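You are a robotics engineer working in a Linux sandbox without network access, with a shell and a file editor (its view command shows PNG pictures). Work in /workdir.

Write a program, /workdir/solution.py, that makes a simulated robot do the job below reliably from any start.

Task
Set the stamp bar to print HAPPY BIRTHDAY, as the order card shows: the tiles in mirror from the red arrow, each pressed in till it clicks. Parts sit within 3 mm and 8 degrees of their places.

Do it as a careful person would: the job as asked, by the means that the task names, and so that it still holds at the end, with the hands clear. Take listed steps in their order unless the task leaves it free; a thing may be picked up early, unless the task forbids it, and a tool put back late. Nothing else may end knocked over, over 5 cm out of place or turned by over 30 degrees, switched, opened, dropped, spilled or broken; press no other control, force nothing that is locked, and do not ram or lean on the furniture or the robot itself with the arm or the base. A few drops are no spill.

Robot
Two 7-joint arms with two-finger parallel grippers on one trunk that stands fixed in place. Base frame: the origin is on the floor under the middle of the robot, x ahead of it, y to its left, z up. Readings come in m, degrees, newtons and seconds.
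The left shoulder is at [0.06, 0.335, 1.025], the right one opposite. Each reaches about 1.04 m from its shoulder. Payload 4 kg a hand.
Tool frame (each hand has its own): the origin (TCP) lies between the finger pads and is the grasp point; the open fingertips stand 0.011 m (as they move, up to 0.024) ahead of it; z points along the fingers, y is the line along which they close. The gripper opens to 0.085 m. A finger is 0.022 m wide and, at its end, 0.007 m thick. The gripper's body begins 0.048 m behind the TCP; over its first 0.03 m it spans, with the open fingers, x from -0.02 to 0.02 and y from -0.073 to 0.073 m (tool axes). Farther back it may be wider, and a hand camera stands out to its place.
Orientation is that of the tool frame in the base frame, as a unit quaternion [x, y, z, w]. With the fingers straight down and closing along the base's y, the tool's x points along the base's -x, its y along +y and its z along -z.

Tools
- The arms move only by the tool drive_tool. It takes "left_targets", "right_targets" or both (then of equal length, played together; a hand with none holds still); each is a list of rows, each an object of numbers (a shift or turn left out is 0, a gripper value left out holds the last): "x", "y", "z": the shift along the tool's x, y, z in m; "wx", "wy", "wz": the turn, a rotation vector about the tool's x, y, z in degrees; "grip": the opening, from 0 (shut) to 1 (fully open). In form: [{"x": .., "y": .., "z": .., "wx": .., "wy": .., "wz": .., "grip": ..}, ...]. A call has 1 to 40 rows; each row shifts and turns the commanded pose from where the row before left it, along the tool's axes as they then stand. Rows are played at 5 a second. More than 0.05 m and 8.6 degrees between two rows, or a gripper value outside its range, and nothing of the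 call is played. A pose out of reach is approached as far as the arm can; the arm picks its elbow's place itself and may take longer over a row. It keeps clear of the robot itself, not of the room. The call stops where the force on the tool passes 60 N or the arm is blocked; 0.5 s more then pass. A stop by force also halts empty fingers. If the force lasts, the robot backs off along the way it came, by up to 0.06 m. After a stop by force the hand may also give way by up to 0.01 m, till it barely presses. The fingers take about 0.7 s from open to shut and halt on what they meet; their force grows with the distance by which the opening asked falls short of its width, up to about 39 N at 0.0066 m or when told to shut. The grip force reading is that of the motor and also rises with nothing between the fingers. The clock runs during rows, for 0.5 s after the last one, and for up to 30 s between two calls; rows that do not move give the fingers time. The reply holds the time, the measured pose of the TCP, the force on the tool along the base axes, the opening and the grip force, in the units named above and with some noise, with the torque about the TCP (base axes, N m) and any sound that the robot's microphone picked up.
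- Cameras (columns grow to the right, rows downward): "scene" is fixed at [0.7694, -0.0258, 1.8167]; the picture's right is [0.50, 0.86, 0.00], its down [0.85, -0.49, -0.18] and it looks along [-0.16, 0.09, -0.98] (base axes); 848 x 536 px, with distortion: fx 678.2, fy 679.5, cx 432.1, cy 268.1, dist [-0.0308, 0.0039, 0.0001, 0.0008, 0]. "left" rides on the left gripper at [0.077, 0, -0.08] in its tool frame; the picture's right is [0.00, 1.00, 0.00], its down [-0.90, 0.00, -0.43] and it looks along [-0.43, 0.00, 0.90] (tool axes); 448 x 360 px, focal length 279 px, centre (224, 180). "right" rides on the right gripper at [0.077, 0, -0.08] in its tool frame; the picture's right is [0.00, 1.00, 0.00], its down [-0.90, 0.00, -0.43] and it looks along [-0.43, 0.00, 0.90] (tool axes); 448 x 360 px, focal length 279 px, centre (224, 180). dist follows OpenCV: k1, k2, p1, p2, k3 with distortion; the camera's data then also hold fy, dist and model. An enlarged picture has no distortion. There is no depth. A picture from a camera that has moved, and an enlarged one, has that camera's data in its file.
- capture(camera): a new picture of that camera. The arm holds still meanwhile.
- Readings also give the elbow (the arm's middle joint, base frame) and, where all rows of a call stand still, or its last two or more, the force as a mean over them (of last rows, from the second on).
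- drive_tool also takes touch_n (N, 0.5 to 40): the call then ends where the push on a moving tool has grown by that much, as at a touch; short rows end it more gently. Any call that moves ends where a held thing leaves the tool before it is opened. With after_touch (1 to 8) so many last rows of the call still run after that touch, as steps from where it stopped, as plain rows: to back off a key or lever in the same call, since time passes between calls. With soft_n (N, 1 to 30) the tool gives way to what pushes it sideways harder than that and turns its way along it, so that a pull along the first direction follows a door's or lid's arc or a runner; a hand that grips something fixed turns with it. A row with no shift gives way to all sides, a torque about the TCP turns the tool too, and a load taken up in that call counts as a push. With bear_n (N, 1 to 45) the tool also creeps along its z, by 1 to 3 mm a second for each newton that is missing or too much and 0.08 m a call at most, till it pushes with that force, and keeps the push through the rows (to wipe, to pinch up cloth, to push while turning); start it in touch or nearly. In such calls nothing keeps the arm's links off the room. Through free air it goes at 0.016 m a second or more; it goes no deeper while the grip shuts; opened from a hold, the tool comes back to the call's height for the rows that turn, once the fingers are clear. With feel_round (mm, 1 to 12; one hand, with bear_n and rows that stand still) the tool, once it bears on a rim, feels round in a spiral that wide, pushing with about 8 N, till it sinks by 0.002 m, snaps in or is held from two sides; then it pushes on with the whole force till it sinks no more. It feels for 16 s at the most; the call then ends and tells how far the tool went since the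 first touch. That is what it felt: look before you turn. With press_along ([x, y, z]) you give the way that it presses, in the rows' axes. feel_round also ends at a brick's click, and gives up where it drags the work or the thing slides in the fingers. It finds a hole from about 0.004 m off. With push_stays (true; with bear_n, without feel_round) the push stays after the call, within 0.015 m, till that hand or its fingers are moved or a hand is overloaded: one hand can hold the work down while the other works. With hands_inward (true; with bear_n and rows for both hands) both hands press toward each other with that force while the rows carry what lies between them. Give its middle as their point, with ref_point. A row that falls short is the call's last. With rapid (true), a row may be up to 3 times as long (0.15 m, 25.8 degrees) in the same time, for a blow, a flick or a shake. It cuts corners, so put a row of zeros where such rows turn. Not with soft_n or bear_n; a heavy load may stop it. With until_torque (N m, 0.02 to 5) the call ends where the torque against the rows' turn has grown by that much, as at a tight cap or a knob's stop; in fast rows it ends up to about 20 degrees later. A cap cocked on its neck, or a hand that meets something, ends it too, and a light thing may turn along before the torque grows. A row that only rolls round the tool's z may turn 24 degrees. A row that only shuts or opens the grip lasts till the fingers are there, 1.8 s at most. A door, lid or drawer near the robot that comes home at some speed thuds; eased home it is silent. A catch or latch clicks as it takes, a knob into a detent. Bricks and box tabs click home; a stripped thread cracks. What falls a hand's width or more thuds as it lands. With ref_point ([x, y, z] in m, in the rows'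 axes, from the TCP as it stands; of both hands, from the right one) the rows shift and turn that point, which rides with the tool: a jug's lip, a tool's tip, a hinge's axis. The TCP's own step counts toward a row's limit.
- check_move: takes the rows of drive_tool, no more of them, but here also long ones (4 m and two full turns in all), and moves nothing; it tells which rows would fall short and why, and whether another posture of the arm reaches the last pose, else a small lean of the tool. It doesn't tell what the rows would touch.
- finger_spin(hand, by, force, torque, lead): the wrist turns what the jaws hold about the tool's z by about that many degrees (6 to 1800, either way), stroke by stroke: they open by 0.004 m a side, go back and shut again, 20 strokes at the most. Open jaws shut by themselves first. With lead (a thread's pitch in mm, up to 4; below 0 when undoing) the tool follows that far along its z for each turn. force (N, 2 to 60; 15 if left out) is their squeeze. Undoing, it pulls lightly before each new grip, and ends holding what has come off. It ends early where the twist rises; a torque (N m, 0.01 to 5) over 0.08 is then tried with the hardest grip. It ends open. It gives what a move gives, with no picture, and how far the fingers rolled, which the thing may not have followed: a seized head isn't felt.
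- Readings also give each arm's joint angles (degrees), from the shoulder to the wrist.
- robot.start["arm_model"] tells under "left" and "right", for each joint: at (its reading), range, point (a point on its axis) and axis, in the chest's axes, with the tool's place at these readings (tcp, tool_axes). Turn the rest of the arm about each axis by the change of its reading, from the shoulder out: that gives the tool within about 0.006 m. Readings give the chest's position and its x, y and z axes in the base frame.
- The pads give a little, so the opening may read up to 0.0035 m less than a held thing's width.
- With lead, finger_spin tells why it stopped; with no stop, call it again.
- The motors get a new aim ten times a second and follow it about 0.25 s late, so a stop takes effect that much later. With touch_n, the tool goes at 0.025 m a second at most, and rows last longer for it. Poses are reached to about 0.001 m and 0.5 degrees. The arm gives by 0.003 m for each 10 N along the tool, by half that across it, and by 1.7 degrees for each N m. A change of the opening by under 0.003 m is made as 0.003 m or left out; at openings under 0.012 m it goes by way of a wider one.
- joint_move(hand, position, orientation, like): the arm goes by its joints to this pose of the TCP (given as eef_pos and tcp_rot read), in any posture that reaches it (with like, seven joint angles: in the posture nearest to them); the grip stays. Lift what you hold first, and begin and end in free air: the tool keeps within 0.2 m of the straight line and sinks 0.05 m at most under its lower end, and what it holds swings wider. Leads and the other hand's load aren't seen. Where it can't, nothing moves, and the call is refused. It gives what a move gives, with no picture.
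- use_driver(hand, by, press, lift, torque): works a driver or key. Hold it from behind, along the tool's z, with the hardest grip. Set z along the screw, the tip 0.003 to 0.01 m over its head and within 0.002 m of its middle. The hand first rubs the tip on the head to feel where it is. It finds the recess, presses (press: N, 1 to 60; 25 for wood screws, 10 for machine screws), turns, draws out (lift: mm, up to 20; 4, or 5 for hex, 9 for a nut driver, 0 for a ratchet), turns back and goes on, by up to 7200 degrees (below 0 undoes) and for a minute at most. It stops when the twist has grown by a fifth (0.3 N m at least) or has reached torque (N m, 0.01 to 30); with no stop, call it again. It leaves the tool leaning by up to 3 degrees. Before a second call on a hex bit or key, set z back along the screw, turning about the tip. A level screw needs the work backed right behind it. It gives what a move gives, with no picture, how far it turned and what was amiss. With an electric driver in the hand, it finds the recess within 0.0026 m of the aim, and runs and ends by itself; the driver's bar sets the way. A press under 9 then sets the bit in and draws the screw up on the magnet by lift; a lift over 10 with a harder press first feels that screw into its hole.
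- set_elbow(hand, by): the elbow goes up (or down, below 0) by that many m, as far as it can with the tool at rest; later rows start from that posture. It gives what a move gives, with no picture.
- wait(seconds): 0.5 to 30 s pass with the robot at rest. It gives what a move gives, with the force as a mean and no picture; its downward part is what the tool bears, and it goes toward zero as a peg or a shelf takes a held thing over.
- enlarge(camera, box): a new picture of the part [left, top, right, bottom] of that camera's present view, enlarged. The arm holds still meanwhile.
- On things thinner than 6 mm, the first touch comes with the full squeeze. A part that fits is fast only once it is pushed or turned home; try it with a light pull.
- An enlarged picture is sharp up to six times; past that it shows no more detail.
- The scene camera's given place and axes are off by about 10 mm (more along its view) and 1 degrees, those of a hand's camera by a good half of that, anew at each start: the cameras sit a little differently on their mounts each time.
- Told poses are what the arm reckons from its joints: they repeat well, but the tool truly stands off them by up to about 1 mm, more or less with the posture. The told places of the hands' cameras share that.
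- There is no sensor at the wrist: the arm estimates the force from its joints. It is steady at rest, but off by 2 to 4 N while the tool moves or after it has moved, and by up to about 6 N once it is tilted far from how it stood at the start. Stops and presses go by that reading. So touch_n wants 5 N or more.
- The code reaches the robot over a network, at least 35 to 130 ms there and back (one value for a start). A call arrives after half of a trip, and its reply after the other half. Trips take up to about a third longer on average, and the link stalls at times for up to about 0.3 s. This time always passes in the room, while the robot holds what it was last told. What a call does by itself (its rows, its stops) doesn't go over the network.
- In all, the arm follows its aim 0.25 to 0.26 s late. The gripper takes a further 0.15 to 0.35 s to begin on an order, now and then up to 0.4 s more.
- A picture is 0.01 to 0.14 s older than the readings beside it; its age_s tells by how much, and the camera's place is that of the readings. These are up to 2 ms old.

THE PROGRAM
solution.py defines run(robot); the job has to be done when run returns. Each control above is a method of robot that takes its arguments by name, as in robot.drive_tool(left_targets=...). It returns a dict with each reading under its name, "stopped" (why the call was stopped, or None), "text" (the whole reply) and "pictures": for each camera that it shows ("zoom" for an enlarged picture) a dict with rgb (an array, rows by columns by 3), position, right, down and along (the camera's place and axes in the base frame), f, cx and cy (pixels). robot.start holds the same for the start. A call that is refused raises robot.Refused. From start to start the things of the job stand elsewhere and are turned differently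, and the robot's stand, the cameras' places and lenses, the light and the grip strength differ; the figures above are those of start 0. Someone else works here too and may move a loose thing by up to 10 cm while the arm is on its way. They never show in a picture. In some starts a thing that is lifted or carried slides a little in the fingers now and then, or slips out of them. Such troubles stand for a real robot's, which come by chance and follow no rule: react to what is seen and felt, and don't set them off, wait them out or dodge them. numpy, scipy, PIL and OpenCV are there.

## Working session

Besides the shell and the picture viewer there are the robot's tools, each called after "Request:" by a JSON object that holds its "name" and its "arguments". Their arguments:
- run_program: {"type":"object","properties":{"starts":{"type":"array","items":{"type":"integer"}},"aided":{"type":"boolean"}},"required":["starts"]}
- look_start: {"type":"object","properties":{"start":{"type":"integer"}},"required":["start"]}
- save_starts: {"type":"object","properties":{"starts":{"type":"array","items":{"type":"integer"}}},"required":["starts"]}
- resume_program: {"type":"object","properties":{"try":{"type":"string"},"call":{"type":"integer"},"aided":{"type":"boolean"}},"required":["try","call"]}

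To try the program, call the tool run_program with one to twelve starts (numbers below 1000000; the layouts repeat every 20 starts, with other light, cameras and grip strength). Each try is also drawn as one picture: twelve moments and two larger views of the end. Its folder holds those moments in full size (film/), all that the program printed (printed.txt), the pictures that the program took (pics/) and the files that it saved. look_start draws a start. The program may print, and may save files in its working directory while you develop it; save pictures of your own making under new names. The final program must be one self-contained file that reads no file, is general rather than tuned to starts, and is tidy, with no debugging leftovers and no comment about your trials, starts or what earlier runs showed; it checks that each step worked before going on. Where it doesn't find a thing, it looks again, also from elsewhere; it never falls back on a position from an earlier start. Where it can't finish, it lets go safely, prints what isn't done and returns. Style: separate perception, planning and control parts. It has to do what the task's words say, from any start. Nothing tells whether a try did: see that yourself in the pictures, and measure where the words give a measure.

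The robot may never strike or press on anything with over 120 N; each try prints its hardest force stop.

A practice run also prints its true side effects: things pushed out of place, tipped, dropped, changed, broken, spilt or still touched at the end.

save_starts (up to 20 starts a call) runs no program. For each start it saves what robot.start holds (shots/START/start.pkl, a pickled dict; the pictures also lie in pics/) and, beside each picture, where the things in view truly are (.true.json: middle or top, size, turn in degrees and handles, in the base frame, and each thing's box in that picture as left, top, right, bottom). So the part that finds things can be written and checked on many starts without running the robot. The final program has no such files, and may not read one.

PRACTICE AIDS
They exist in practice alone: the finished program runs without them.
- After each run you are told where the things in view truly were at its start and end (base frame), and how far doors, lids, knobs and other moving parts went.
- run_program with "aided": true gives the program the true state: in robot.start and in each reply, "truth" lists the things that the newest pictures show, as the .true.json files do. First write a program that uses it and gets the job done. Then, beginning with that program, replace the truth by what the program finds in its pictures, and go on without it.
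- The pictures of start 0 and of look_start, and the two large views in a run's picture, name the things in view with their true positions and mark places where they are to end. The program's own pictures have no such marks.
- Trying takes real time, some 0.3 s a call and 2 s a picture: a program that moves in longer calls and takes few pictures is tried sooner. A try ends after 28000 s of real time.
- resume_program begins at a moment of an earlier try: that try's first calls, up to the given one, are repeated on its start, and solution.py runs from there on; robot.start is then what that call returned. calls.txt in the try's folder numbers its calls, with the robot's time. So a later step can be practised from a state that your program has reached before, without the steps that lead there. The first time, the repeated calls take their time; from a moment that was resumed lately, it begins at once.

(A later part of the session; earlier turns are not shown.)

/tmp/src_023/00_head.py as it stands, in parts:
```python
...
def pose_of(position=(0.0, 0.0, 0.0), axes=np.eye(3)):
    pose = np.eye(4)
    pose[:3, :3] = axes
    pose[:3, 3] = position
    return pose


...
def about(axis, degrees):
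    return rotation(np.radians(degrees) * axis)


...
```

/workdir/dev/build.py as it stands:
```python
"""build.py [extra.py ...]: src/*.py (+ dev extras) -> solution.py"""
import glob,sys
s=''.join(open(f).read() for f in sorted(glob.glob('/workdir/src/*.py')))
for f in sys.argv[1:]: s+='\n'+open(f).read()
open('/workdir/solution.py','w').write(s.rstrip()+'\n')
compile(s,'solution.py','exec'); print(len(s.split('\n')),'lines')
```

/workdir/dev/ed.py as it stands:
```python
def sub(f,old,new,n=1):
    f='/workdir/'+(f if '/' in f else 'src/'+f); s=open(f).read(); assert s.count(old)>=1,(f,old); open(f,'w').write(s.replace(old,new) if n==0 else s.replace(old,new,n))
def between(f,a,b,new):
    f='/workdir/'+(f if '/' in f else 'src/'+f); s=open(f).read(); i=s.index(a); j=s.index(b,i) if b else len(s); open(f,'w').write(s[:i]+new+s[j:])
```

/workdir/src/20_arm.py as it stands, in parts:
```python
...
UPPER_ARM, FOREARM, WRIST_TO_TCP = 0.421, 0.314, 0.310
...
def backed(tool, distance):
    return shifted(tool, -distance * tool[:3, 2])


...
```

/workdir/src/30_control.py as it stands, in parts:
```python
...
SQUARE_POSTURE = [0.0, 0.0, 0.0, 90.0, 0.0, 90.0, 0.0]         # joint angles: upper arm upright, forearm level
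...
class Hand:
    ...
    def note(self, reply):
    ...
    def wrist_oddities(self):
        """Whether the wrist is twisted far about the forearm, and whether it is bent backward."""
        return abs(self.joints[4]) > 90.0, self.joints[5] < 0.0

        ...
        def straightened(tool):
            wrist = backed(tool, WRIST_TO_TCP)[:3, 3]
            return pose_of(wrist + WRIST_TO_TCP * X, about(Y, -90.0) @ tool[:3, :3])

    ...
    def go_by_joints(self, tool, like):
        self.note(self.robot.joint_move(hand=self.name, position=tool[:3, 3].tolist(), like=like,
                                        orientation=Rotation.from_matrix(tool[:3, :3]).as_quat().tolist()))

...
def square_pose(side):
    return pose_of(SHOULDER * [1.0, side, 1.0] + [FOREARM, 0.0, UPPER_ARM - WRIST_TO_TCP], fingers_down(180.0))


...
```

```bash
cd /workdir; cat > dev/e.py <<'E'
exec(open('/workdir/dev/ed.py').read())
between('30_control.py','        def straightened(tool):','    def go_by_joints','''        def swung_forward(tool, degrees):
            return backed(pose_of(backed(tool, WRIST_TO_TCP)[:3, 3], about(Y, -degrees) @ tool[:3, :3]), -WRIST_TO_TCP)

        square = square_pose(self.side)
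        with contextlib.suppress(self.robot.Refused):
            self.note(self.robot.set_elbow(hand=self.name, by=0.2))
            if any(self.wrist_oddities()):
                self.go_by_joints(swung_forward(self.pose, 90.0), [*self.joints[:5], 0.0, self.joints[6]])
                self.go_by_joints(swung_forward(square, 75.0), [*SQUARE_POSTURE[:5], 15.0, 0.0])
            self.go_by_joints(square, SQUARE_POSTURE)

''')
E
python dev/e.py; grep -n "ROUGH" runs/023_start49/log.txt | head; awk -F'[][]' '$2>=880 && $2<=1100' runs/023_start49/log.txt | cut -c1-190 | head -70
```

```text
229:[929]  plan None:0.99[0.618 0.145 0.77 ]y-143t90 side 1 cost 42.8 PARK [0.608 0.144] ROUGH tilt 0/0 cpu 0.6
231:[935]  plan None:0.99[0.619 0.144 0.77 ]y171t90 side 1 cost 42.8 PARK [0.608 0.144] ROUGH tilt 0/0 cpu 0.6
[889]  looked over [0.596 0.144 0.776] (180, 160, 200) call 538 EMVL?
[929]  looked over [0.596 0.144 0.776] (0, 30, 330) call 555 EMVL?
[929] ADVANCE 13 Y call 555
[929]  plan None:0.99[0.618 0.145 0.77 ]y-143t90 side 1 cost 42.8 PARK [0.608 0.144] ROUGH tilt 0/0 cpu 0.6
[935]  examined None:0.99[0.619 0.144 0.77 ]y171t90 call 561
[935]  plan None:0.99[0.619 0.144 0.77 ]y171t90 side 1 cost 42.8 PARK [0.608 0.144] ROUGH tilt 0/0 cpu 0.6
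[941]  picked [-6.7  0.1 22.1] p-91 w27 0.0272
[951]   # 569 6.0 ['stopped in row 1 (left hand) touch']
[953]  put down None:0.99[0.618 0.145 0.77 ]y-8t90
[953] ADVANCE 13 Y call 571
[953]  plan None:0.99[0.618 0.145 0.77 ]y-8t90 side 1 cost 23.7 PARK [0.728 0.   ] [-4.2  0.  18. ] p-40 w27 tilt 50/40 cpu 3.7
[964]  examined Y:1.09[0.617 0.144 0.77 ]y30t90 call 577
[964]  plan Y:1.09[0.617 0.144 0.77 ]y30t90 side 1 cost 27.8 PARK [ 0.584 -0.024] [-6.1  0.  17.6] p-40 w27 tilt 50/40 cpu 5.1
[975]  picked [-6.  -0.  17.8] p-40 w27 0.0269
[983]   in hand 584 [-5.8 -0.  18.1] p-40 w0
[986]   # 586 6.0 ['stopped in row 1 (left hand) touch']
[988]  put down Y:1.09[ 0.584 -0.024  0.773]y150t0
[988] ADVANCE 13 Y call 588
[988]  plan Y:1.09[ 0.584 -0.024  0.773]y150t0 side 1 cost 6.6 slot [-2.   0.  15.4] p20 w27 tilt 20/20 cpu 0.4
[1003]  examined Y:1.10[ 0.583 -0.024  0.773]y150t0 call 594
[1003]  plan Y:1.10[ 0.583 -0.024  0.773]y150t0 side 1 cost 6.3 slot [-2.   0.  15.4] p20 w27 tilt 20/20 cpu 0.4
[1009]  picked [-2.4 -0.  15.5] p20 w27 0.0272
[1014]   in hand 601 [-2.2  0.  15.6] p20 w0
[1014]   bar 602 [-0.1  0.2  0. ]
[1015]   in hand 604 [-2.2  0.1 15.6] p20 w0
[1015]   bar 605 [-0.  -0.6 -0. ]
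[1020]   wriggle 606 [0.2 0.1 2.7] clicks 8
[1022]   press 607 [0.1 0.4 1.2] clicks 8
[1024]   # 608 40.0 ['heard: snap', 'stopped in row 2 (left hand) touch']
[1024]   press 608 [0.1 0.2 0.1] clicks 9
[1027]   bar 611 [-0.1  0.  -0. ]
[1030]   bar 614 [ 0.5 -0.1  0. ]
[1030]   bar 615 [-0.1 -0.  -0. ]
[1030]   bar 616 [ 0.  -0.1  0. ]
[1032]   bar 619 [-0.4  0.1  0.1]
[1032]   bar 620 [ 0.1 -0.1  0.1]
[1032]   bar 621 [-0.1 -0.   0.1]
[1032] PROOF 621 {0: -0.2, 1: -0.2, 2: -0.3, 3: -0.1, 4: -0.1, 5: -0.1, 6: -0.1, 7: -0.1, 8: -0.1, 9: -0.2, 10: -0.1, 11: -0.1, 12: -0.1, 13: -0.6}
[1036] PRINT The bar is set: every tile has been pressed home. call 623
[1036] END real 2002 cpu 373
```

```bash
cd /workdir; cat src/21_grasps.py
```

```text
# =============================================================================
# Planning: how to take a tile and where to put it
# =============================================================================

READY = 0.038                                  # the hand waits this far short of a tile
LIFT = 0.012                                   # a tile is first lifted straight up by this
HOVER = 0.040                                  # and is looked at this far over its place
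FINGER_PLAY = 0.009                            # opening beyond a tile's width
PAD_OUTLINE = np.array([[side * x, 0.0, z] for side in (-1, 1)
                        for x, z in [(8.5, 23.5), (10.3, 22.8)] + [(11.0, z) for z in range(21, -6, -2)]]) * MM


@dataclass(eq=False)
class Grasp:
    tool: np.ndarray            # the tool's pose in the frame of what it holds
    width: float
    cost: float = 0.0
    square: bool = True         # whether the pads lie flat on two of the tile's faces

    @property
    def opening(self):
        return self.width + FINGER_PLAY

    def holds_at(self, opening):
        """Whether fingers that halt at this opening have the tile as planned."""
        if self.square:
            return abs(opening - self.width) < 2.5 * MM
        return TILE_BODY[1, 0] < opening < self.opening - 3.0 * MM

    @property
    def bodies(self):
        """The hand's parts with the tile held."""
        return bodies_of_hand(self.width, inverse(self.tool))


@functools.cache
def all_grasps():
    """Grips across the tile's length and width, from all round, at several depths and offsets."""
    grasps = []
    for closing, pitch, depth, offset in itertools.product(
            (Y, -Y, X, -X), range(-180, 180, 10), (2.5, 0.5, -1.5), (0.0, -2.5, 2.5, -4.5, 4.5)):
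        along = about(closing, pitch) @ -Z
        tip = TILE_BODY.mean(axis=0) + (depth * along + offset * np.cross(closing, Z)) * MM
        tool = pose_of(tip - FINGERTIP * along, np.column_stack([np.cross(closing, along), closing, along]))
        cost = 0.09 * (2.5 - depth) ** 2 + 0.04 * offset ** 2
        grasps.append(Grasp(tool, 2.0 * np.abs(closing) @ TILE_BODY[1], cost))
    return grasps


def rough_grasps(tile):
    """Grips from any side, however the tile is turned: good enough to bring it out of a tight place."""
    grasps = []
    for yaw, pitch in itertools.product(range(0, 360, 12), range(-60, 61, 6)):
        axes = tile.pose[:3, :3].T @ fingers_down(yaw, pitch)
        spread = (TILE_CORNERS - TILE_BODY.mean(axis=0)) @ axes[:, 1]
        offset = [0.0, (spread.min() + spread.max()) / 2.0, 2.0 * MM - FINGERTIP]
        skew = np.degrees(np.arccos(min(np.abs(axes[:, 1]).max(), 1.0)))
        grasps.append(Grasp(pose_of(TILE_BODY.mean(axis=0) + axes @ offset, axes), np.ptp(spread), skew / 15.0, False))
    return grasps


def seating_cost(tools, slot, filled, leeway=0.0):
    """Cost of holding a tile so (tool poses in the seat's frame) to set it; infinite if the pads are in the way.

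    A pad that reaches past the tile's side comes down on the tile next to it.
    """
    pads = np.einsum("nij,pj->npi", tools[:, :3, :3], PAD_OUTLINE) + tools[:, None, :3, 3]
    ways = [way for way in (1, -1) if slot - way in filled]
    low_x = np.where(pads[..., 2] < MM, pads[..., 0], 0.0)
    reach = np.max([0.0 * low_x] + [way * low_x for way in ways], axis=(0, 2))
    overhang = np.maximum(reach - (11.2 if len(ways) == 2 else 10.3) * MM, 0.0)
    depth = -pads[..., 2].min(axis=1)
    costs = (tilt_of(tools) / 16.0) ** 2 + 6.0 * overhang / MM + (len(ways) == 2) * np.maximum(depth / MM - 5.0, 0.0)
    fits = (np.abs(tools[:, 1, 1]) > 0.9) & (tilt_of(tools) < 36.0) & (overhang <= leeway)
    return np.where(fits & (depth < -TILE_BODY[0, 2] - 2 * MM + 2 * leeway), costs, np.inf)


def approach(tool):
    """The poses that the hand passes in taking a tile, or in putting it down."""
    lifted = shifted(tool, LIFT * Z)
    return np.array([tool, backed(tool, READY / 2), backed(tool, READY), lifted, backed(lifted, READY - LIFT)])


def hovering(tool, over_bar):
    """Where a held tile is looked at before it goes down. Over the bar, the hand stands aside to show the slot."""
    return shifted(tool, HOVER * Z - (0.028 * unit(tool[:3, 0] * [1.0, 1.0, 0.0]) if over_bar else 0.0))


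def wriggle(tool):
    """Poses that work a tile's foot through the slot's bevelled mouth, which catches on a straight push."""
    heights = [6.5, 5.5, 4.5, 3.5] + [2.5] * 9
    circling = [1.3 * about(Z, 60.0 * k)[:, 0] + height * Z for k, height in enumerate(heights)]
    return [shifted(tool, step * MM) for step in [8.0 * Z, *circling, 2.5 * Z]]


def crowding(side, tools, opening, obstacles, for_fingers=None):
    """A cost that grows as the hand comes near other things; infinite if it would strike them."""
    bodies = bodies_of_hand(opening)
    fingers = (for_fingers or obstacles).room(side, tools, bodies[:4]).min()
    rest = obstacles.room(side, tools, bodies[4:]).min()
    if fingers < -1.0 * MM or rest < 0.0:
        return np.inf
    return 4.0 * np.exp(-fingers / (2.5 * MM)) + 6.0 * (1.0 - rest / FAR) ** 3


def blindness(tool, point, obstacles):
    """A cost for a tool pose from which something may hide the point from the hand's camera."""
    eye = carry(tool, LENS_PLACE)
    sight = point + unit(eye - point) * np.linspace(0.05, np.linalg.norm(eye - point), 12)[:, None]
    return 5.0 * (obstacles.tree.query(sight)[0].min() < 0.014)


def effort(side, tools):
    return strain(side, tools) + (tilt_of(tools) / 32.0) ** 2


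@dataclass(eq=False)
class Goal:
    """A place for a tile: a slot, or a free spot on the table."""
    pose: np.ndarray            # in the bar's frame for a slot, else in the base frame
    slot: int = None
    cost: float = 0.0

    def place(self, table):
        return self.pose if self.slot is None else table.bar @ self.pose


@dataclass
class Plan:
    side: float
    grasp: Grasp
    goal: Goal
    cost: float


def slot_goals(slot):
    turns = (0.0, 180.0) if TEXT[slot] in HALF_TURN_ALIKE else (0.0,)
    return [Goal(seat_in_bar(slot) @ pose_of(axes=about(Z, turn)), slot) for turn in turns]


def free_spots(table, tile, count=14):
    """(place, cost) of bare spots that lie among the bar and the tiles' places, and so are on the table."""
    known, heights = table.known_points(without=tile), table.cloud[:, 2] - table.z
    hull = ConvexHull([*table.ground, *carry(table.bar, corners(BAR_BOX))[:, :2]]).equations
    spots = np.array(list(itertools.product(*(np.arange(low, high, 0.012) for low, high in WORK_AREA.T))))
    outside = (spots @ hull[:, :2].T + hull[:, 2]).max(axis=1)
    spots, outside = spots[outside < 0.01], outside[outside < 0.01]

    def distance_to(points):
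        return cKDTree(points[:, :2]).query(spots)[0]

    solid = distance_to(np.vstack([known, table.cloud[heights > 0.02], *table.bad_spots]))
    high = distance_to(table.cloud[heights > 0.05])
    around = cKDTree(table.cloud[:, :2]).query_ball_point(spots, 0.028)
    uneven = [np.clip(heights[some] / 0.008 - 0.4, 0.0, 1.0).sum() / 15.0 + min(len(some) / 12.0, 2.5) for some in around]
    outlying = np.linalg.norm(spots - np.clip(spots, *table.inland(0.04)), axis=1)
    costs = (np.clip((0.055 - solid) / 0.015, 0.0, None) ** 2 + np.clip((0.15 - high) / 0.035, 0.0, None) ** 2
             + uneven + (outlying / 0.06) ** 2 + 5.0 * np.linalg.norm(spots - table.bar[:2, 3], axis=1)
             + 30.0 * np.clip(spots[:, 0] - table.bar[0, 3] - 0.1, 0.0, None) + 200.0 * np.clip(outside + 0.005, 0.0, None))
    costs[(solid < 0.033) | (high < 0.06)] = np.inf
    chosen = []
    for k in np.argsort(costs):
        if len(chosen) < count and costs[k] < 12.0 and all(np.linalg.norm(spots[k] - s) > 0.04 for s, _ in chosen):
            chosen.append((spots[k], costs[k]))
    return chosen


def resting_goals(table, tile, stances):
    """Ways to set a tile down on the table in one of the stances, which are (axes, cost)."""
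    def resting(spot, axes):
        pose = pose_of([*spot, 0.0], axes)
        return shifted(pose, (table.z - lowest_point(pose)) * Z)

    return [Goal(resting(spot, about(Z, yaw) @ axes), None, cost + extra)
            for spot, cost in free_spots(table, tile) for axes, extra in stances for yaw in range(0, 360, 30)]


class Planner:
    """Chooses hand, grasp and goal for one tile.

    barred lists (side, tool pose) where a hand has failed; stops, where the tile has been set down before.
    """

    def __init__(self, table, tile, slot, barred=(), stops=()):
        self.table, self.tile, self.slot, self.barred, self.stops = table, tile, slot, barred, stops
        self.obstacles = Obstacles(table, without=tile)
        self.beside_bar = Obstacles(table, without=tile, with_bar=False)

    def hand_costs(self, side, tools):
        """effort, plus a dear price near poses at which that hand has already failed."""
        costs = effort(side, tools)
        for other_side, pose in self.barred:
            near = np.linalg.norm(tools[..., :3, 3] - pose[:3, 3], axis=-1) < 0.02
            alike = np.einsum("...ij,ij", tools[..., :3, :3], pose[:3, :3]) > 1.0 + 2.0 * np.cos(np.radians(15.0))
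            costs = costs + 12.0 * (near & alike) * (side == other_side)
        return costs

    def placing_costs(self, side, grasps, goals, leeway=0.0):
        """Costs, by grasp and goal, of all but the crowding at the goal."""
        tools = np.array([grasp.tool for grasp in grasps])
        costs = self.hand_costs(side, np.array([goal.place(self.table) for goal in goals]) @ tools[:, None])
        for k, goal in enumerate(goals):
            costs[:, k] += goal.cost
            if goal.slot is None:
                costs[:, k] += sum(3.0 + 5.0 * (np.linalg.norm(goal.pose[:3, 3] - stop) < 0.03) for stop in self.stops)
            else:
                in_seat = inverse(seat_in_bar(goal.slot)) @ goal.pose @ tools
                costs[:, k] += seating_cost(in_seat, goal.slot, self.table.filled, leeway)
        return costs

    def crowding_at(self, side, grasp, goal):
        tool = goal.place(self.table) @ grasp.tool
        tools = [tool, backed(tool, READY), hovering(tool, goal.slot is not None)]
        if not np.isfinite(strain(side, np.array(tools))).all():
            return np.inf
        return crowding(side, tools, grasp.opening, self.obstacles, None if goal.slot is None else self.beside_bar)

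    def cheapest(self, side, grasps, goals, costs, taking, best):
        """The cheapest plan, or best if there is none cheaper; taking gives a grasp's further cost."""
        looked = 0
        for flat in np.argsort(costs, axis=None):
            i, k = np.unravel_index(flat, costs.shape)
            if costs[i, k] >= (best.cost - 0.1 if best else 100.0) or looked > 150:
                break
            cost = costs[i, k] + taking(side, grasps[i])
            if cost < (best.cost if best else np.inf):
                looked += 1
                cost += self.crowding_at(side, grasps[i], goals[k])
                if cost < (best.cost if best else np.inf):
                    best = Plan(side, grasps[i], goals[k], cost)
        return best

    def setting_cost(self):
        """The least that it takes to set a held tile in the slot; infinite if no hand has room there."""
        grasps, goals, best = all_grasps(), slot_goals(self.slot), None
        for side in SIDES:
            best = self.cheapest(side, grasps, goals, self.placing_costs(side, grasps, goals), lambda *_: 0.0, best)
        return best.cost if best else np.inf

    def onward_costs(self, poses):
        """What it takes to bring the tile to its slot in one go, from each of these poses on a free spot."""
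        grasps, goals, onward = all_grasps(), slot_goals(self.slot), np.full(len(poses), 60.0)
        for side in SIDES:
            costs = self.placing_costs(side, grasps, goals) + [[grasp.cost] for grasp in grasps]
            for i, k in zip(*np.unravel_index(np.argsort(costs, axis=None)[:60], costs.shape)):
                total = costs[i, k] + effort(side, poses @ grasps[i].tool)
                if (total < onward).any():
                    onward = np.minimum(onward, total + self.crowding_at(side, grasps[i], goals[k]))
        return onward

    def stances(self):
        """(axes, cost) of the ways to lie that the tile may be turned to."""
        return [(np.eye(3), 8.0)] + [(about(Y, turn), 14.0) for turn in (-90.0, 90.0) if self.tile.tilt > 100.0]

    def refuges(self):
        """Ways to set the tile down as it lies; the better a hand can turn it from there, the cheaper."""
        goals = resting_goals(self.table, self.tile, [(self.tile.pose[:3, :3], 40.0)])
        tools = np.array([grasp.tool for grasp in all_grasps() if grasp.cost == 0.0])
        turned = np.array([pose_of(axes=axes) for axes, _ in self.stances()])[:, None] @ tools
        tools = tools[((tilt_of(turned) < 61.0) & (turned[..., 2, 0] > -0.01)).any(axis=0)]
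        for goal in goals:
            goal.cost += min(20.0, *(effort(side, goal.pose @ tools).min() for side in SIDES))
        return goals

    def parking_goals(self):
        """Ways to set the tile down so that it is a step nearer to its slot."""
        goals = resting_goals(self.table, self.tile, self.stances())
        upright = [goal for goal in goals if goal.pose[2, 2] > 0.9]
        if self.slot is not None and upright:
            for goal, cost in zip(upright, self.onward_costs(np.array([goal.pose for goal in upright]))):
                goal.cost += cost
        return goals

    def options(self, square=True):
        """Ever longer ways to the slot, each as (least cost, grasps, function that lists the goals)."""
        if square and self.slot is not None:
            yield 0.0, all_grasps(), lambda: slot_goals(self.slot)
        if square:
            yield 9.0, all_grasps(), self.parking_goals
        yield 40.0, rough_grasps(self.tile), self.refuges

    def plan(self, hands):
        """The best plan for the tile as it lies, or None. hands: (present tool pose, cost of using it) by side."""
        @functools.cache
        def taking(side, grasp):
            tools = approach(self.tile.pose @ grasp.tool)
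            if not np.isfinite(strain(side, tools)).all():
                return np.inf
            return (crowding(side, tools, grasp.opening, self.obstacles)
                    + blindness(tools[2], self.tile.middle, self.obstacles))

        best = None
        for least, grasps, listing in self.options():
            if best and best.cost < least:
                break
            goals, tools = listing(), self.tile.pose @ np.array([grasp.tool for grasp in grasps])
            for side, (present, extra) in hands.items():
                costs = self.hand_costs(side, tools) + [grasp.cost + extra for grasp in grasps]
                costs += np.abs(posture(side, tools)[3] - posture(side, present)[3]) / 300.0
                usable = np.nonzero(np.isfinite(costs))[0]
                if len(usable) and goals:
                    some = [grasps[i] for i in usable]
                    costs = costs[usable, None] + self.placing_costs(side, some, goals)
                    best = self.cheapest(side, some, goals, costs, taking, best)
        return best

    def plan_held(self, side, grasp):
        """The best goal for the tile as it is held, or None."""
        best = None
        for least, _, listing in self.options(grasp.square):
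            if not (best and best.cost < least) and (goals := listing()):
                costs = self.placing_costs(side, [grasp], goals, 2.0 * MM)
                best = self.cheapest(side, [grasp], goals, costs, lambda *_: 0.0, best)
        return best


def bar_move(table, slot):
    """The shortest move of the bar that gives a hand room at the slot: (side, grasp, shift), or None."""
    obstacles, upper_part = Obstacles(table, with_bar=False), BAR_BOX + [8 * MM * Z, 0.0 * Z]
    grasps = [Grasp(pose_of([x, 0.0, FINGERTIP - 0.012], fingers_down(yaw)), np.ptp(BAR_BOX[:, 1]), 20.0 * abs(x))
              for x in SLOT_X[3:-3] for yaw in (0.0, 180.0)]

    def setting_cost(bar, k):
        return Planner(replace(table, bar=bar, filled=table.filled | set(range(k))), None, k).setting_cost()

    def holding_cost(bars, side, grasp):
        tools = np.array([*(bars @ grasp.tool), *(backed(bars[k] @ grasp.tool, READY) for k in (0, -1))])
        return grasp.cost + effort(side, tools).max() + crowding(side, tools, grasp.opening, obstacles)

    for distance in (0.02, 0.033, 0.046, 0.07, 0.1):
        moves = []
        for shift in (distance * about(Z, way) @ X for way in range(0, 360, 30)):
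            bars = np.array([shifted(table.bar, share * shift) for share in np.linspace(0.0, 1.0, 6)])
            gaps = obstacles.gaps(bars, upper_part, 0.0)
            if gaps.min() > min(gaps[0], 6 * MM) - MM and np.isfinite(cost := setting_cost(bars[-1], slot)):
                cost += min(setting_cost(bars[-1], len(TEXT) - 1), 20.0)
                moves += [(cost + holding_cost(bars, side, grasp), side, grasp, shift)
                          for side in SIDES for grasp in grasps]
        cost, *move = min(moves, key=lambda move: move[0], default=[np.inf])
        if np.isfinite(cost):
            return move
    return None
```

```bash
cd /workdir; python dev/build.py dev/rec.py dev/x4.py; cat dev/sum.sh; df -h /workdir | tail -1
```

```text
2850 lines
#!/bin/bash
# sum.sh run...: the notable lines of runs
for r in "$@"; do echo "== $r: advances $(grep -c ADVANCE $r/log.txt) parks $(grep -c 'put down' $r/log.txt) wriggles $(grep -c wriggle $r/log.txt) looks $(grep -c 'looked over' $r/log.txt)"; grep -E 'PRINT|END|PRESS HOME|FIND|NOT SEEN|ROUGH|EXC|Error|stopped (in|after) row [0-9]+ \([a-z ]*\): ' $r/log.txt | grep -v 'The bar is set' | cut -c1-${W:-130} | head -${N:-14}; done
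/dev/vda        252G  5.7G   76G   7% /
```

Request:
{"name": "run_program", "arguments": {"starts": [110,111,112,113,114,115,116,117,118,119]}}

```text
start 110: the program ran to its end; ended at 996 s after 602 calls; force stops 0; side effects: none; picture: runs/025_start110/film.png
truly, at the start (base frame, m): stamp bar middle [0.6, 0.03, 0.769], turned -90.0 degrees; stamp tile middle [0.541, 0.16, 0.771], turned 26.0 degrees; stamp tile middle [0.722, 0.136, 0.771], turned 162.0 degrees; stamp tile middle [0.536, -0.375, 0.771], turned 76.0 degrees; stamp tile middle [0.676, -0.301, 0.771], turned -28.0 degrees; stamp tile middle [0.456, -0.082, 0.773], turned 139.0 degrees; stamp tile middle [0.584, -0.386, 0.771], turned -176.0 degrees; stamp tile middle [0.687, 0.318, 0.771], turned 110.0 degrees; stamp tile middle [0.542, 0.051, 0.771], turned 148.0 degrees; stamp tile middle [0.461, -0.132, 0.773], turned 50.0 degrees; stamp tile middle [0.47, -0.022, 0.773], turned 147.0 degrees; stamp tile middle [0.437, 0.121, 0.773], turned 76.0 degrees; stamp tile middle [0.608, 0.22, 0.77], turned 44.0 degrees; stamp tile middle [0.453, 0.207, 0.771], turned -163.0 degrees; stamp tile middle [0.547, -0.065, 0.771], turned -109.0 degrees; stamp tile middle [0.478, 0.27, 0.777], turned -91.0 degrees
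truly, at the end (base frame, m): stamp bar middle [0.601, 0.03, 0.769], turned -90.0 degrees; stamp tile middle [0.601, -0.111, 0.783], turned -90.0 degrees; stamp tile middle [0.601, 0.148, 0.783], turned -90.0 degrees; stamp tile middle [0.601, -0.068, 0.783], turned -90.0 degrees; stamp tile middle [0.601, -0.046, 0.783], turned -90.0 degrees; stamp tile middle [0.601, -0.024, 0.783], turned -90.0 degrees; stamp tile middle [0.601, -0.003, 0.783], turned -90.0 degrees; stamp tile middle [0.601, 0.019, 0.783], turned -90.0 degrees; stamp tile middle [0.601, 0.04, 0.783], turned -90.0 degrees; stamp tile middle [0.601, 0.062, 0.783], turned -90.0 degrees; stamp tile middle [0.601, 0.084, 0.783], turned -90.0 degrees; stamp tile middle [0.601, 0.105, 0.783], turned 90.0 degrees; stamp tile middle [0.601, 0.127, 0.783], turned -90.0 degrees; stamp tile middle [0.601, -0.089, 0.783], turned -90.0 degrees; stamp tile middle [0.601, 0.17, 0.783], turned -90.0 degrees; stamp tile middle [0.478, 0.27, 0.777], turned -91.0 degrees
truly, parts that move: spray bottle trigger turns from 0 (shut) to 20 (open) degrees: -0 at the start, -0 to -0 on the way, -0 at the end; turntable plate turns from 0 (shut) to 360 (open) degrees: -0 at the start, -0 to -0 on the way, -0 at the end
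slot 12 (D): the tile is not where it was
slot 13 (A): the tile is not where it was
The bar is set: every tile has been pressed home.

start 111: the program ran to its end; ended at 846 s after 513 calls; force stops 0; side effects: none; picture: runs/025_start111/film.png
truly, at the start (base frame, m): stamp bar middle [0.486, -0.118, 0.769], turned -87.0 degrees; stamp tile middle [0.341, 0.164, 0.771], turned -34.0 degrees; stamp tile middle [0.559, 0.286, 0.771], turned -32.0 degrees; stamp tile middle [0.354, -0.406, 0.773], turned -92.0 degrees; stamp tile middle [0.353, -0.194, 0.772], turned 75.0 degrees; stamp tile middle [0.366, -0.517, 0.771], turned 120.0 degrees; stamp tile middle [0.566, -0.227, 0.771], turned -18.0 degrees; stamp tile middle [0.338, -0.126, 0.771], turned -136.0 degrees; stamp tile middle [0.525, 0.359, 0.771], turned 0.0 degrees; stamp tile middle [0.407, -0.267, 0.773], turned -92.0 degrees; stamp tile middle [0.578, -0.357, 0.771], turned 140.0 degrees; stamp tile middle [0.381, 0.342, 0.771], turned 172.0 degrees; stamp tile middle [0.398, 0.293, 0.771], turned 157.0 degrees; stamp tile middle [0.618, -0.006, 0.771], turned 108.0 degrees; stamp tile middle [0.372, -0.06, 0.773], turned -169.0 degrees; spray bottle trigger middle [0.679, -0.458, 0.985], turned to -0.0 degrees (shut 0.0, open 20.0)
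truly, at the end (base frame, m): stamp bar middle [0.486, -0.119, 0.769], turned -87.0 degrees; stamp tile middle [0.493, -0.259, 0.783], turned 93.0 degrees; stamp tile middle [0.492, -0.237, 0.783], turned -87.0 degrees; stamp tile middle [0.489, -0.194, 0.783], turned -87.0 degrees; stamp tile middle [0.491, -0.216, 0.783], turned -87.0 degrees; stamp tile middle [0.478, 0.022, 0.783], turned -87.0 degrees; stamp tile middle [0.487, -0.151, 0.783], turned -87.0 degrees; stamp tile middle [0.486, -0.129, 0.783], turned -87.0 degrees; stamp tile middle [0.485, -0.108, 0.783], turned -87.0 degrees; stamp tile middle [0.484, -0.086, 0.783], turned -87.0 degrees; stamp tile middle [0.483, -0.065, 0.783], turned -87.0 degrees; stamp tile middle [0.482, -0.043, 0.783], turned 93.0 degrees; stamp tile middle [0.481, -0.022, 0.783], turned -87.0 degrees; stamp tile middle [0.48, 0.0, 0.783], turned -87.0 degrees; stamp tile middle [0.488, -0.173, 0.783], turned -87.0 degrees; stamp tile middle [0.45, -0.457, 0.777], turned -90.0 degrees
truly, parts that move: spray bottle trigger turns from 0 (shut) to 20 (open) degrees: -0 at the start, -0 to -0 on the way, -0 at the end; turntable plate turns from 0 (shut) to 360 (open) degrees: -0 at the start, -0 to -0 on the way, -0 at the end
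The bar is set: every tile has been pressed home.

start 112: the program ran to its end; ended at 813 s after 520 calls; force stops 0; side effects: none; picture: runs/025_start112/film.png
truly, at the start (base frame, m): stamp bar middle [0.674, -0.037, 0.769], turned -94.0 degrees; stamp tile middle [0.723, 0.26, 0.771], turned -176.0 degrees; stamp tile middle [0.512, 0.37, 0.771], turned 143.0 degrees; stamp tile middle [0.818, -0.264, 0.771], turned -90.0 degrees; stamp tile middle [0.486, -0.252, 0.771], turned -162.0 degrees; stamp tile middle [0.574, -0.21, 0.771], turned -100.0 degrees; stamp tile middle [0.646, -0.441, 0.771], turned -67.0 degrees; stamp tile middle [0.489, -0.01, 0.771], turned -85.0 degrees; stamp tile middle [0.596, 0.408, 0.771], turned -164.0 degrees; stamp tile middle [0.504, -0.182, 0.772], turned -68.0 degrees; stamp tile middle [0.557, 0.004, 0.773], turned 22.0 degrees; stamp tile middle [0.521, 0.161, 0.772], turned -107.0 degrees; stamp tile middle [0.608, 0.071, 0.771], turned 86.0 degrees; stamp tile middle [0.581, 0.13, 0.773], turned -170.0 degrees; stamp tile middle [0.59, -0.116, 0.772], turned -111.0 degrees; order card middle [0.548, -0.02, 0.761], turned -90.0 degrees
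truly, at the end (base frame, m): stamp bar middle [0.674, -0.038, 0.769], turned -94.0 degrees; stamp tile middle [0.679, 0.038, 0.783], turned 86.0 degrees; stamp tile middle [0.682, 0.081, 0.783], turned -94.0 degrees; stamp tile middle [0.669, -0.113, 0.783], turned -94.0 degrees; stamp tile middle [0.668, -0.135, 0.783], turned -93.0 degrees; stamp tile middle [0.671, -0.091, 0.783], turned -94.0 degrees; stamp tile middle [0.672, -0.07, 0.783], turned -94.0 degrees; stamp tile middle [0.673, -0.048, 0.783], turned -94.0 degrees; stamp tile middle [0.675, -0.027, 0.783], turned -94.0 degrees; stamp tile middle [0.676, -0.005, 0.783], turned -94.0 degrees; stamp tile middle [0.678, 0.016, 0.783], turned -94.0 degrees; stamp tile middle [0.665, -0.178, 0.783], turned -94.0 degrees; stamp tile middle [0.68, 0.059, 0.783], turned -94.0 degrees; stamp tile middle [0.666, -0.156, 0.783], turned -94.0 degrees; stamp tile middle [0.683, 0.103, 0.783], turned -94.0 degrees; stamp tile middle [0.6, -0.357, 0.777], turned -90.0 degrees
truly, parts that move: turntable plate turns from 0 (shut) to 360 (open) degrees: -0 at the start, -0 to -0 on the way, -0 at the end; spray bottle trigger turns from 0 (shut) to 20 (open) degrees: -0 at the start, -0 to -0 on the way, -0 at the end
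The bar is set: every tile has been pressed home.

start 113: the program ran to its end; ended at 843 s after 540 calls; force stops 0; side effects: none; picture: runs/025_start113/film.png
truly, at the start (base frame, m): stamp bar middle [0.621, 0.088, 0.769], turned -92.0 degrees; stamp tile middle [0.466, 0.212, 0.773], turned -93.0 degrees; stamp tile middle [0.694, 0.503, 0.771], turned 176.0 degrees; stamp tile middle [0.659, -0.119, 0.771], turned -164.0 degrees; stamp tile middle [0.668, -0.27, 0.771], turned 14.0 degrees; stamp tile middle [0.513, -0.029, 0.773], turned -96.0 degrees; stamp tile middle [0.453, -0.075, 0.772], turned 28.0 degrees; stamp tile middle [0.554, 0.184, 0.771], turned 124.0 degrees; stamp tile middle [0.457, 0.48, 0.771], turned -101.0 degrees; stamp tile middle [0.552, 0.095, 0.77], turned -4.0 degrees; stamp tile middle [0.539, -0.32, 0.771], turned 78.0 degrees; stamp tile middle [0.524, 0.244, 0.773], turned -64.0 degrees; stamp tile middle [0.668, 0.299, 0.771], turned 6.0 degrees; stamp tile middle [0.492, 0.131, 0.773], turned 97.0 degrees; stamp tile middle [0.723, -0.185, 0.771], turned 12.0 degrees; stamp tile middle [0.608, -0.153, 0.777], turned -90.0 degrees
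truly, at the end (base frame, m): stamp bar middle [0.62, 0.091, 0.769], turned -92.0 degrees; stamp tile middle [0.614, -0.049, 0.783], turned 88.0 degrees; stamp tile middle [0.625, 0.21, 0.783], turned -92.0 degrees; stamp tile middle [0.616, -0.006, 0.783], turned -92.0 degrees; stamp tile middle [0.617, 0.016, 0.783], turned -92.0 degrees; stamp tile middle [0.618, 0.037, 0.783], turned -92.0 degrees; stamp tile middle [0.618, 0.059, 0.783], turned -92.0 degrees; stamp tile middle [0.619, 0.08, 0.783], turned -92.0 degrees; stamp tile middle [0.62, 0.102, 0.783], turned 88.0 degrees; stamp tile middle [0.621, 0.124, 0.783], turned -92.0 degrees; stamp tile middle [0.622, 0.145, 0.783], turned -92.0 degrees; stamp tile middle [0.623, 0.167, 0.783], turned 87.0 degrees; stamp tile middle [0.624, 0.188, 0.783], turned -92.0 degrees; stamp tile middle [0.615, -0.028, 0.783], turned -93.0 degrees; stamp tile middle [0.626, 0.231, 0.783], turned -92.0 degrees; stamp tile middle [0.492, 0.313, 0.777], turned -90.0 degrees
truly, parts that move: spray bottle trigger turns from 0 (shut) to 20 (open) degrees: -0 at the start, -0 to -0 on the way, -0 at the end; turntable plate turns from 0 (shut) to 360 (open) degrees: -0 at the start, -0 to -0 on the way, -0 at the end
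The bar is set: every tile has been pressed home.

start 114: the program ran to its end; ended at 975 s after 611 calls; force stops 0; side effects: none; picture: runs/025_start114/film.png
truly, at the start (base frame, m): stamp bar middle [0.622, -0.038, 0.769], turned -92.0 degrees; stamp tile middle [0.511, 0.029, 0.773], turned -81.0 degrees; stamp tile middle [0.505, 0.4, 0.771], turned 158.0 degrees; stamp tile middle [0.518, -0.173, 0.771], turned -95.0 degrees; stamp tile middle [0.498, -0.428, 0.771], turned -74.0 degrees; stamp tile middle [0.477, -0.138, 0.773], turned -119.0 degrees; stamp tile middle [0.676, -0.316, 0.771], turned 39.0 degrees; stamp tile middle [0.547, -0.07, 0.771], turned -61.0 degrees; stamp tile middle [0.669, 0.258, 0.771], turned -78.0 degrees; stamp tile middle [0.468, -0.034, 0.773], turned 40.0 degrees; stamp tile middle [0.562, -0.444, 0.771], turned 137.0 degrees; stamp tile middle [0.556, 0.371, 0.771], turned -93.0 degrees; stamp tile middle [0.541, 0.102, 0.773], turned -49.0 degrees; stamp tile middle [0.752, 0.095, 0.771], turned -73.0 degrees; stamp tile middle [0.435, -0.276, 0.77], turned -21.0 degrees; letter holder middle [0.55, -0.305, 0.765], turned -90.0 degrees
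truly, at the end (base frame, m): stamp bar middle [0.621, -0.037, 0.769], turned -92.0 degrees; stamp tile middle [0.617, -0.177, 0.783], turned -92.0 degrees; stamp tile middle [0.618, -0.156, 0.783], turned -92.0 degrees; stamp tile middle [0.618, -0.134, 0.783], turned -92.0 degrees; stamp tile middle [0.619, -0.112, 0.783], turned -92.0 degrees; stamp tile middle [0.62, -0.091, 0.783], turned -92.0 degrees; stamp tile middle [0.62, -0.069, 0.783], turned -92.0 degrees; stamp tile middle [0.621, -0.048, 0.783], turned -92.0 degrees; stamp tile middle [0.622, -0.026, 0.783], turned 88.0 degrees; stamp tile middle [0.622, -0.004, 0.783], turned -92.0 degrees; stamp tile middle [0.623, 0.017, 0.783], turned -92.0 degrees; stamp tile middle [0.624, 0.039, 0.783], turned -92.0 degrees; stamp tile middle [0.624, 0.06, 0.783], turned -92.0 degrees; stamp tile middle [0.625, 0.082, 0.783], turned -92.0 degrees; stamp tile middle [0.626, 0.104, 0.783], turned -92.0 degrees; stamp tile middle [0.55, -0.357, 0.777], turned -90.0 degrees
truly, parts that move: spray bottle trigger turns from 0 (shut) to 20 (open) degrees: -0 at the start, -0 to -0 on the way, -0 at the end; turntable plate turns from 0 (shut) to 360 (open) degrees: -0 at the start, -0 to -0 on the way, -0 at the end
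slot 12 (D): the fingers shut to 0.0 mm
The bar is set: every tile has been pressed home.

start 115: the program ran to its end; ended at 856 s after 525 calls; force stops 0; side effects: none; picture: runs/025_start115/film.png
truly, at the start (base frame, m): stamp bar middle [0.509, 0.08, 0.769], turned -88.0 degrees; stamp tile middle [0.358, 0.157, 0.771], turned -83.0 degrees; stamp tile middle [0.591, 0.432, 0.771], turned 1.0 degrees; stamp tile middle [0.414, -0.341, 0.771], turned -132.0 degrees; stamp tile middle [0.462, -0.342, 0.771], turned -97.0 degrees; stamp tile middle [0.356, -0.082, 0.771], turned 25.0 degrees; stamp tile middle [0.353, -0.33, 0.771], turned 83.0 degrees; stamp tile middle [0.417, 0.202, 0.773], turned -15.0 degrees; stamp tile middle [0.445, 0.5, 0.771], turned 155.0 degrees; stamp tile middle [0.379, 0.005, 0.773], turned -48.0 degrees; stamp tile middle [0.568, -0.045, 0.771], turned -6.0 degrees; stamp tile middle [0.36, 0.232, 0.773], turned -68.0 degrees; stamp tile middle [0.684, 0.181, 0.771], turned 19.0 degrees; stamp tile middle [0.498, 0.52, 0.771], turned 178.0 degrees; stamp tile middle [0.522, -0.32, 0.771], turned 31.0 degrees; stamp tile middle [0.45, -0.257, 0.777], turned -90.0 degrees
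truly, at the end (base frame, m): stamp bar middle [0.51, 0.08, 0.769], turned -88.0 degrees; stamp tile middle [0.515, -0.061, 0.783], turned -88.0 degrees; stamp tile middle [0.506, 0.198, 0.783], turned -88.0 degrees; stamp tile middle [0.513, -0.018, 0.783], turned -88.0 degrees; stamp tile middle [0.512, 0.004, 0.783], turned -88.0 degrees; stamp tile middle [0.512, 0.026, 0.783], turned -88.0 degrees; stamp tile middle [0.511, 0.047, 0.783], turned -89.0 degrees; stamp tile middle [0.51, 0.069, 0.783], turned -88.0 degrees; stamp tile middle [0.51, 0.09, 0.783], turned 91.0 degrees; stamp tile middle [0.509, 0.112, 0.783], turned -88.0 degrees; stamp tile middle [0.508, 0.134, 0.783], turned -89.0 degrees; stamp tile middle [0.508, 0.155, 0.783], turned -88.0 degrees; stamp tile middle [0.507, 0.177, 0.783], turned -88.0 degrees; stamp tile middle [0.514, -0.039, 0.783], turned -88.0 degrees; stamp tile middle [0.505, 0.22, 0.783], turned -88.0 degrees; stamp tile middle [0.45, 0.365, 0.777], turned -90.0 degrees
truly, parts that move: spray bottle trigger turns from 0 (shut) to 20 (open) degrees: -0 at the start, -0 to -0 on the way, -0 at the end; turntable plate turns from 0 (shut) to 360 (open) degrees: -0 at the start, -0 to -0 on the way, -0 at the end
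The bar is set: every tile has been pressed home.

start 116: the program ran to its end; ended at 811 s after 490 calls; force stops 0; side effects: none; picture: runs/025_start116/film.png
truly, at the start (base frame, m): stamp bar middle [0.485, 0.046, 0.769], turned -86.0 degrees; stamp tile middle [0.574, 0.365, 0.771], turned 167.0 degrees; stamp tile middle [0.505, 0.435, 0.771], turned -12.0 degrees; stamp tile middle [0.406, -0.076, 0.773], turned -178.0 degrees; stamp tile middle [0.345, -0.373, 0.771], turned -117.0 degrees; stamp tile middle [0.56, -0.082, 0.771], turned 69.0 degrees; stamp tile middle [0.476, -0.241, 0.777], turned 91.0 degrees; stamp tile middle [0.401, 0.081, 0.773], turned -157.0 degrees; stamp tile middle [0.419, 0.206, 0.773], turned 162.0 degrees; stamp tile middle [0.575, -0.373, 0.771], turned -176.0 degrees; stamp tile middle [0.357, -0.166, 0.771], turned 155.0 degrees; stamp tile middle [0.496, 0.493, 0.771], turned -109.0 degrees; stamp tile middle [0.35, 0.192, 0.771], turned 112.0 degrees; stamp tile middle [0.34, 0.273, 0.771], turned 55.0 degrees; stamp tile middle [0.351, -0.259, 0.771], turned -113.0 degrees; turntable plate middle [0.712, 0.27, 0.871], turned to -0.0 degrees (shut 0.0, open 360.0)
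truly, at the end (base frame, m): stamp bar middle [0.497, 0.019, 0.769], turned -86.0 degrees; stamp tile middle [0.492, 0.094, 0.783], turned 94.0 degrees; stamp tile middle [0.505, -0.1, 0.783], turned -86.0 degrees; stamp tile middle [0.503, -0.078, 0.783], turned -86.0 degrees; stamp tile middle [0.502, -0.056, 0.783], turned -87.0 degrees; stamp tile middle [0.488, 0.159, 0.783], turned -86.0 degrees; stamp tile middle [0.499, -0.013, 0.783], turned -87.0 degrees; stamp tile middle [0.498, 0.008, 0.783], turned -86.0 degrees; stamp tile middle [0.496, 0.03, 0.783], turned 93.0 degrees; stamp tile middle [0.495, 0.051, 0.783], turned -86.0 degrees; stamp tile middle [0.494, 0.073, 0.783], turned -86.0 degrees; stamp tile middle [0.506, -0.121, 0.783], turned 94.0 degrees; stamp tile middle [0.491, 0.116, 0.783], turned -87.0 degrees; stamp tile middle [0.489, 0.138, 0.783], turned -86.0 degrees; stamp tile middle [0.5, -0.035, 0.783], turned -87.0 degrees; stamp tile middle [0.45, 0.315, 0.777], turned -90.0 degrees
truly, parts that move: turntable plate turns from 0 (shut) to 360 (open) degrees: -0 at the start, -0 to -0 on the way, -0 at the end; spray bottle trigger turns from 0 (shut) to 20 (open) degrees: -0 at the start, -0 to -0 on the way, -0 at the end
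slot 11 (H): the left hand finds no way
The bar is set: every tile has been pressed home.

start 117: the program ran to its end; ended at 883 s after 535 calls; force stops 0; side effects: none; picture: runs/025_start117/film.png
truly, at the start (base frame, m): stamp bar middle [0.51, -0.023, 0.769], turned -90.0 degrees; stamp tile middle [0.411, 0.404, 0.771], turned -58.0 degrees; stamp tile middle [0.456, 0.053, 0.773], turned -134.0 degrees; stamp tile middle [0.614, -0.29, 0.771], turned -37.0 degrees; stamp tile middle [0.359, -0.209, 0.771], turned 20.0 degrees; stamp tile middle [0.377, -0.14, 0.773], turned -2.0 degrees; stamp tile middle [0.361, -0.351, 0.773], turned -86.0 degrees; stamp tile middle [0.359, 0.037, 0.77], turned -2.0 degrees; stamp tile middle [0.45, 0.113, 0.773], turned 156.0 degrees; stamp tile middle [0.452, -0.151, 0.772], turned -37.0 degrees; stamp tile middle [0.497, -0.446, 0.771], turned -59.0 degrees; stamp tile middle [0.428, -0.014, 0.773], turned -158.0 degrees; stamp tile middle [0.352, 0.413, 0.771], turned -25.0 degrees; stamp tile middle [0.621, 0.378, 0.771], turned 94.0 degrees; stamp tile middle [0.564, -0.163, 0.771], turned -174.0 degrees; spray bottle trigger middle [0.678, -0.358, 0.985], turned to -0.0 degrees (shut 0.0, open 20.0)
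truly, at the end (base frame, m): stamp bar middle [0.51, -0.024, 0.769], turned -89.0 degrees; stamp tile middle [0.512, -0.165, 0.783], turned -89.0 degrees; stamp tile middle [0.511, -0.143, 0.783], turned -89.0 degrees; stamp tile middle [0.511, -0.1, 0.783], turned -90.0 degrees; stamp tile middle [0.511, -0.122, 0.783], turned -89.0 degrees; stamp tile middle [0.511, -0.078, 0.783], turned -89.0 degrees; stamp tile middle [0.51, -0.057, 0.783], turned -90.0 degrees; stamp tile middle [0.51, -0.035, 0.783], turned -89.0 degrees; stamp tile middle [0.51, -0.014, 0.783], turned 91.0 degrees; stamp tile middle [0.51, 0.008, 0.783], turned -89.0 degrees; stamp tile middle [0.51, 0.03, 0.783], turned -90.0 degrees; stamp tile middle [0.509, 0.051, 0.783], turned -89.0 degrees; stamp tile middle [0.509, 0.073, 0.783], turned -89.0 degrees; stamp tile middle [0.509, 0.094, 0.783], turned -90.0 degrees; stamp tile middle [0.509, 0.116, 0.783], turned -89.0 degrees; stamp tile middle [0.461, -0.379, 0.777], turned -86.0 degrees
truly, parts that move: spray bottle trigger turns from 0 (shut) to 20 (open) degrees: -0 at the start, -0 to -0 on the way, -0 at the end
The bar is set: every tile has been pressed home.

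start 118: the program ran to its end; ended at 751 s after 481 calls; force stops 0; side effects: none; picture: runs/025_start118/film.png
truly, at the start (base frame, m): stamp bar middle [0.618, 0.04, 0.769], turned -92.0 degrees; stamp tile middle [0.673, 0.37, 0.771], turned 6.0 degrees; stamp tile middle [0.496, 0.448, 0.771], turned -90.0 degrees; stamp tile middle [0.614, -0.36, 0.771], turned -44.0 degrees; stamp tile middle [0.452, -0.13, 0.771], turned 27.0 degrees; stamp tile middle [0.468, -0.017, 0.773], turned 11.0 degrees; stamp tile middle [0.506, -0.104, 0.773], turned -116.0 degrees; stamp tile middle [0.47, 0.027, 0.773], turned -177.0 degrees; stamp tile middle [0.468, 0.2, 0.773], turned -73.0 degrees; stamp tile middle [0.674, -0.306, 0.771], turned 127.0 degrees; stamp tile middle [0.527, -0.374, 0.771], turned 154.0 degrees; stamp tile middle [0.561, 0.464, 0.771], turned -135.0 degrees; stamp tile middle [0.505, 0.119, 0.773], turned -120.0 degrees; stamp tile middle [0.528, 0.033, 0.773], turned 68.0 degrees; stamp tile middle [0.74, -0.236, 0.771], turned 114.0 degrees; stamp tile middle [0.55, -0.307, 0.777], turned -90.0 degrees
truly, at the end (base frame, m): stamp bar middle [0.618, 0.04, 0.769], turned -92.0 degrees; stamp tile middle [0.621, 0.115, 0.783], turned 87.0 degrees; stamp tile middle [0.623, 0.158, 0.783], turned -93.0 degrees; stamp tile middle [0.615, -0.036, 0.783], turned -92.0 degrees; stamp tile middle [0.614, -0.057, 0.783], turned -92.0 degrees; stamp tile middle [0.624, 0.18, 0.783], turned -92.0 degrees; stamp tile middle [0.617, 0.007, 0.783], turned -92.0 degrees; stamp tile middle [0.618, 0.029, 0.783], turned -92.0 degrees; stamp tile middle [0.619, 0.051, 0.783], turned -92.0 degrees; stamp tile middle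 [0.62, 0.072, 0.783], turned -92.0 degrees; stamp tile middle [0.621, 0.094, 0.783], turned -92.0 degrees; stamp tile middle [0.613, -0.101, 0.783], turned -92.0 degrees; stamp tile middle [0.622, 0.137, 0.783], turned -93.0 degrees; stamp tile middle [0.613, -0.079, 0.783], turned -92.0 degrees; stamp tile middle [0.616, -0.014, 0.783], turned -92.0 degrees; stamp tile middle [0.492, 0.263, 0.777], turned -90.0 degrees
truly, parts that move: spray bottle trigger turns from 0 (shut) to 20 (open) degrees: -0 at the start, -0 to -0 on the way, -0 at the end; turntable plate turns from 0 (shut) to 360 (open) degrees: -0 at the start, -0 to -0 on the way, -0 at the end
The bar is set: every tile has been pressed home.

start 119: the program ran to its end; ended at 878 s after 560 calls; force stops 0; side effects: none; picture: runs/025_start119/film.png
truly, at the start (base frame, m): stamp bar middle [0.581, 0.025, 0.769], turned -91.0 degrees; stamp tile middle [0.515, 0.215, 0.773], turned -4.0 degrees; stamp tile middle [0.702, 0.417, 0.771], turned 47.0 degrees; stamp tile middle [0.503, 0.018, 0.773], turned -63.0 degrees; stamp tile middle [0.658, -0.084, 0.771], turned -179.0 degrees; stamp tile middle [0.451, -0.116, 0.772], turned 107.0 degrees; stamp tile middle [0.515, -0.385, 0.771], turned -38.0 degrees; stamp tile middle [0.644, 0.162, 0.771], turned -59.0 degrees; stamp tile middle [0.456, 0.2, 0.771], turned -163.0 degrees; stamp tile middle [0.713, -0.243, 0.771], turned -124.0 degrees; stamp tile middle [0.463, -0.342, 0.771], turned -110.0 degrees; stamp tile middle [0.512, 0.173, 0.773], turned 173.0 degrees; stamp tile middle [0.531, 0.448, 0.771], turned -166.0 degrees; stamp tile middle [0.674, 0.272, 0.771], turned -30.0 degrees; stamp tile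 middle [0.501, -0.132, 0.773], turned -151.0 degrees; stamp tile middle [0.492, 0.263, 0.777], turned -90.0 degrees
truly, at the end (base frame, m): stamp bar middle [0.582, 0.026, 0.769], turned -91.0 degrees; stamp tile middle [0.583, 0.102, 0.783], turned 89.0 degrees; stamp tile middle [0.58, -0.093, 0.783], turned -91.0 degrees; stamp tile middle [0.581, -0.071, 0.783], turned -91.0 degrees; stamp tile middle [0.581, -0.049, 0.783], turned -91.0 degrees; stamp tile middle [0.581, -0.028, 0.783], turned -91.0 degrees; stamp tile middle [0.581, -0.006, 0.783], turned -91.0 degrees; stamp tile middle [0.582, 0.015, 0.783], turned -91.0 degrees; stamp tile middle [0.582, 0.037, 0.783], turned -91.0 degrees; stamp tile middle [0.582, 0.059, 0.783], turned -91.0 degrees; stamp tile middle [0.582, 0.08, 0.783], turned -91.0 degrees; stamp tile middle [0.58, -0.114, 0.783], turned 89.0 degrees; stamp tile middle [0.583, 0.123, 0.783], turned -91.0 degrees; stamp tile middle [0.583, 0.145, 0.783], turned -91.0 degrees; stamp tile middle [0.584, 0.167, 0.783], turned -91.0 degrees; stamp tile middle [0.492, 0.263, 0.777], turned -90.0 degrees
truly, parts that move: spray bottle trigger turns from 0 (shut) to 20 (open) degrees: -0 at the start, -0 to -0 on the way, -0 at the end; turntable plate turns from 0 (shut) to 360 (open) degrees: -0 at the start, -0 to -0 on the way, -0 at the end
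slot 10 (T): the tile has left the fingers
slot 13 (A): the left hand finds no way
slot 13 (A): the left hand finds no way
slot 13 (A): the left hand finds no way
The bar is set: every tile has been pressed home.
```

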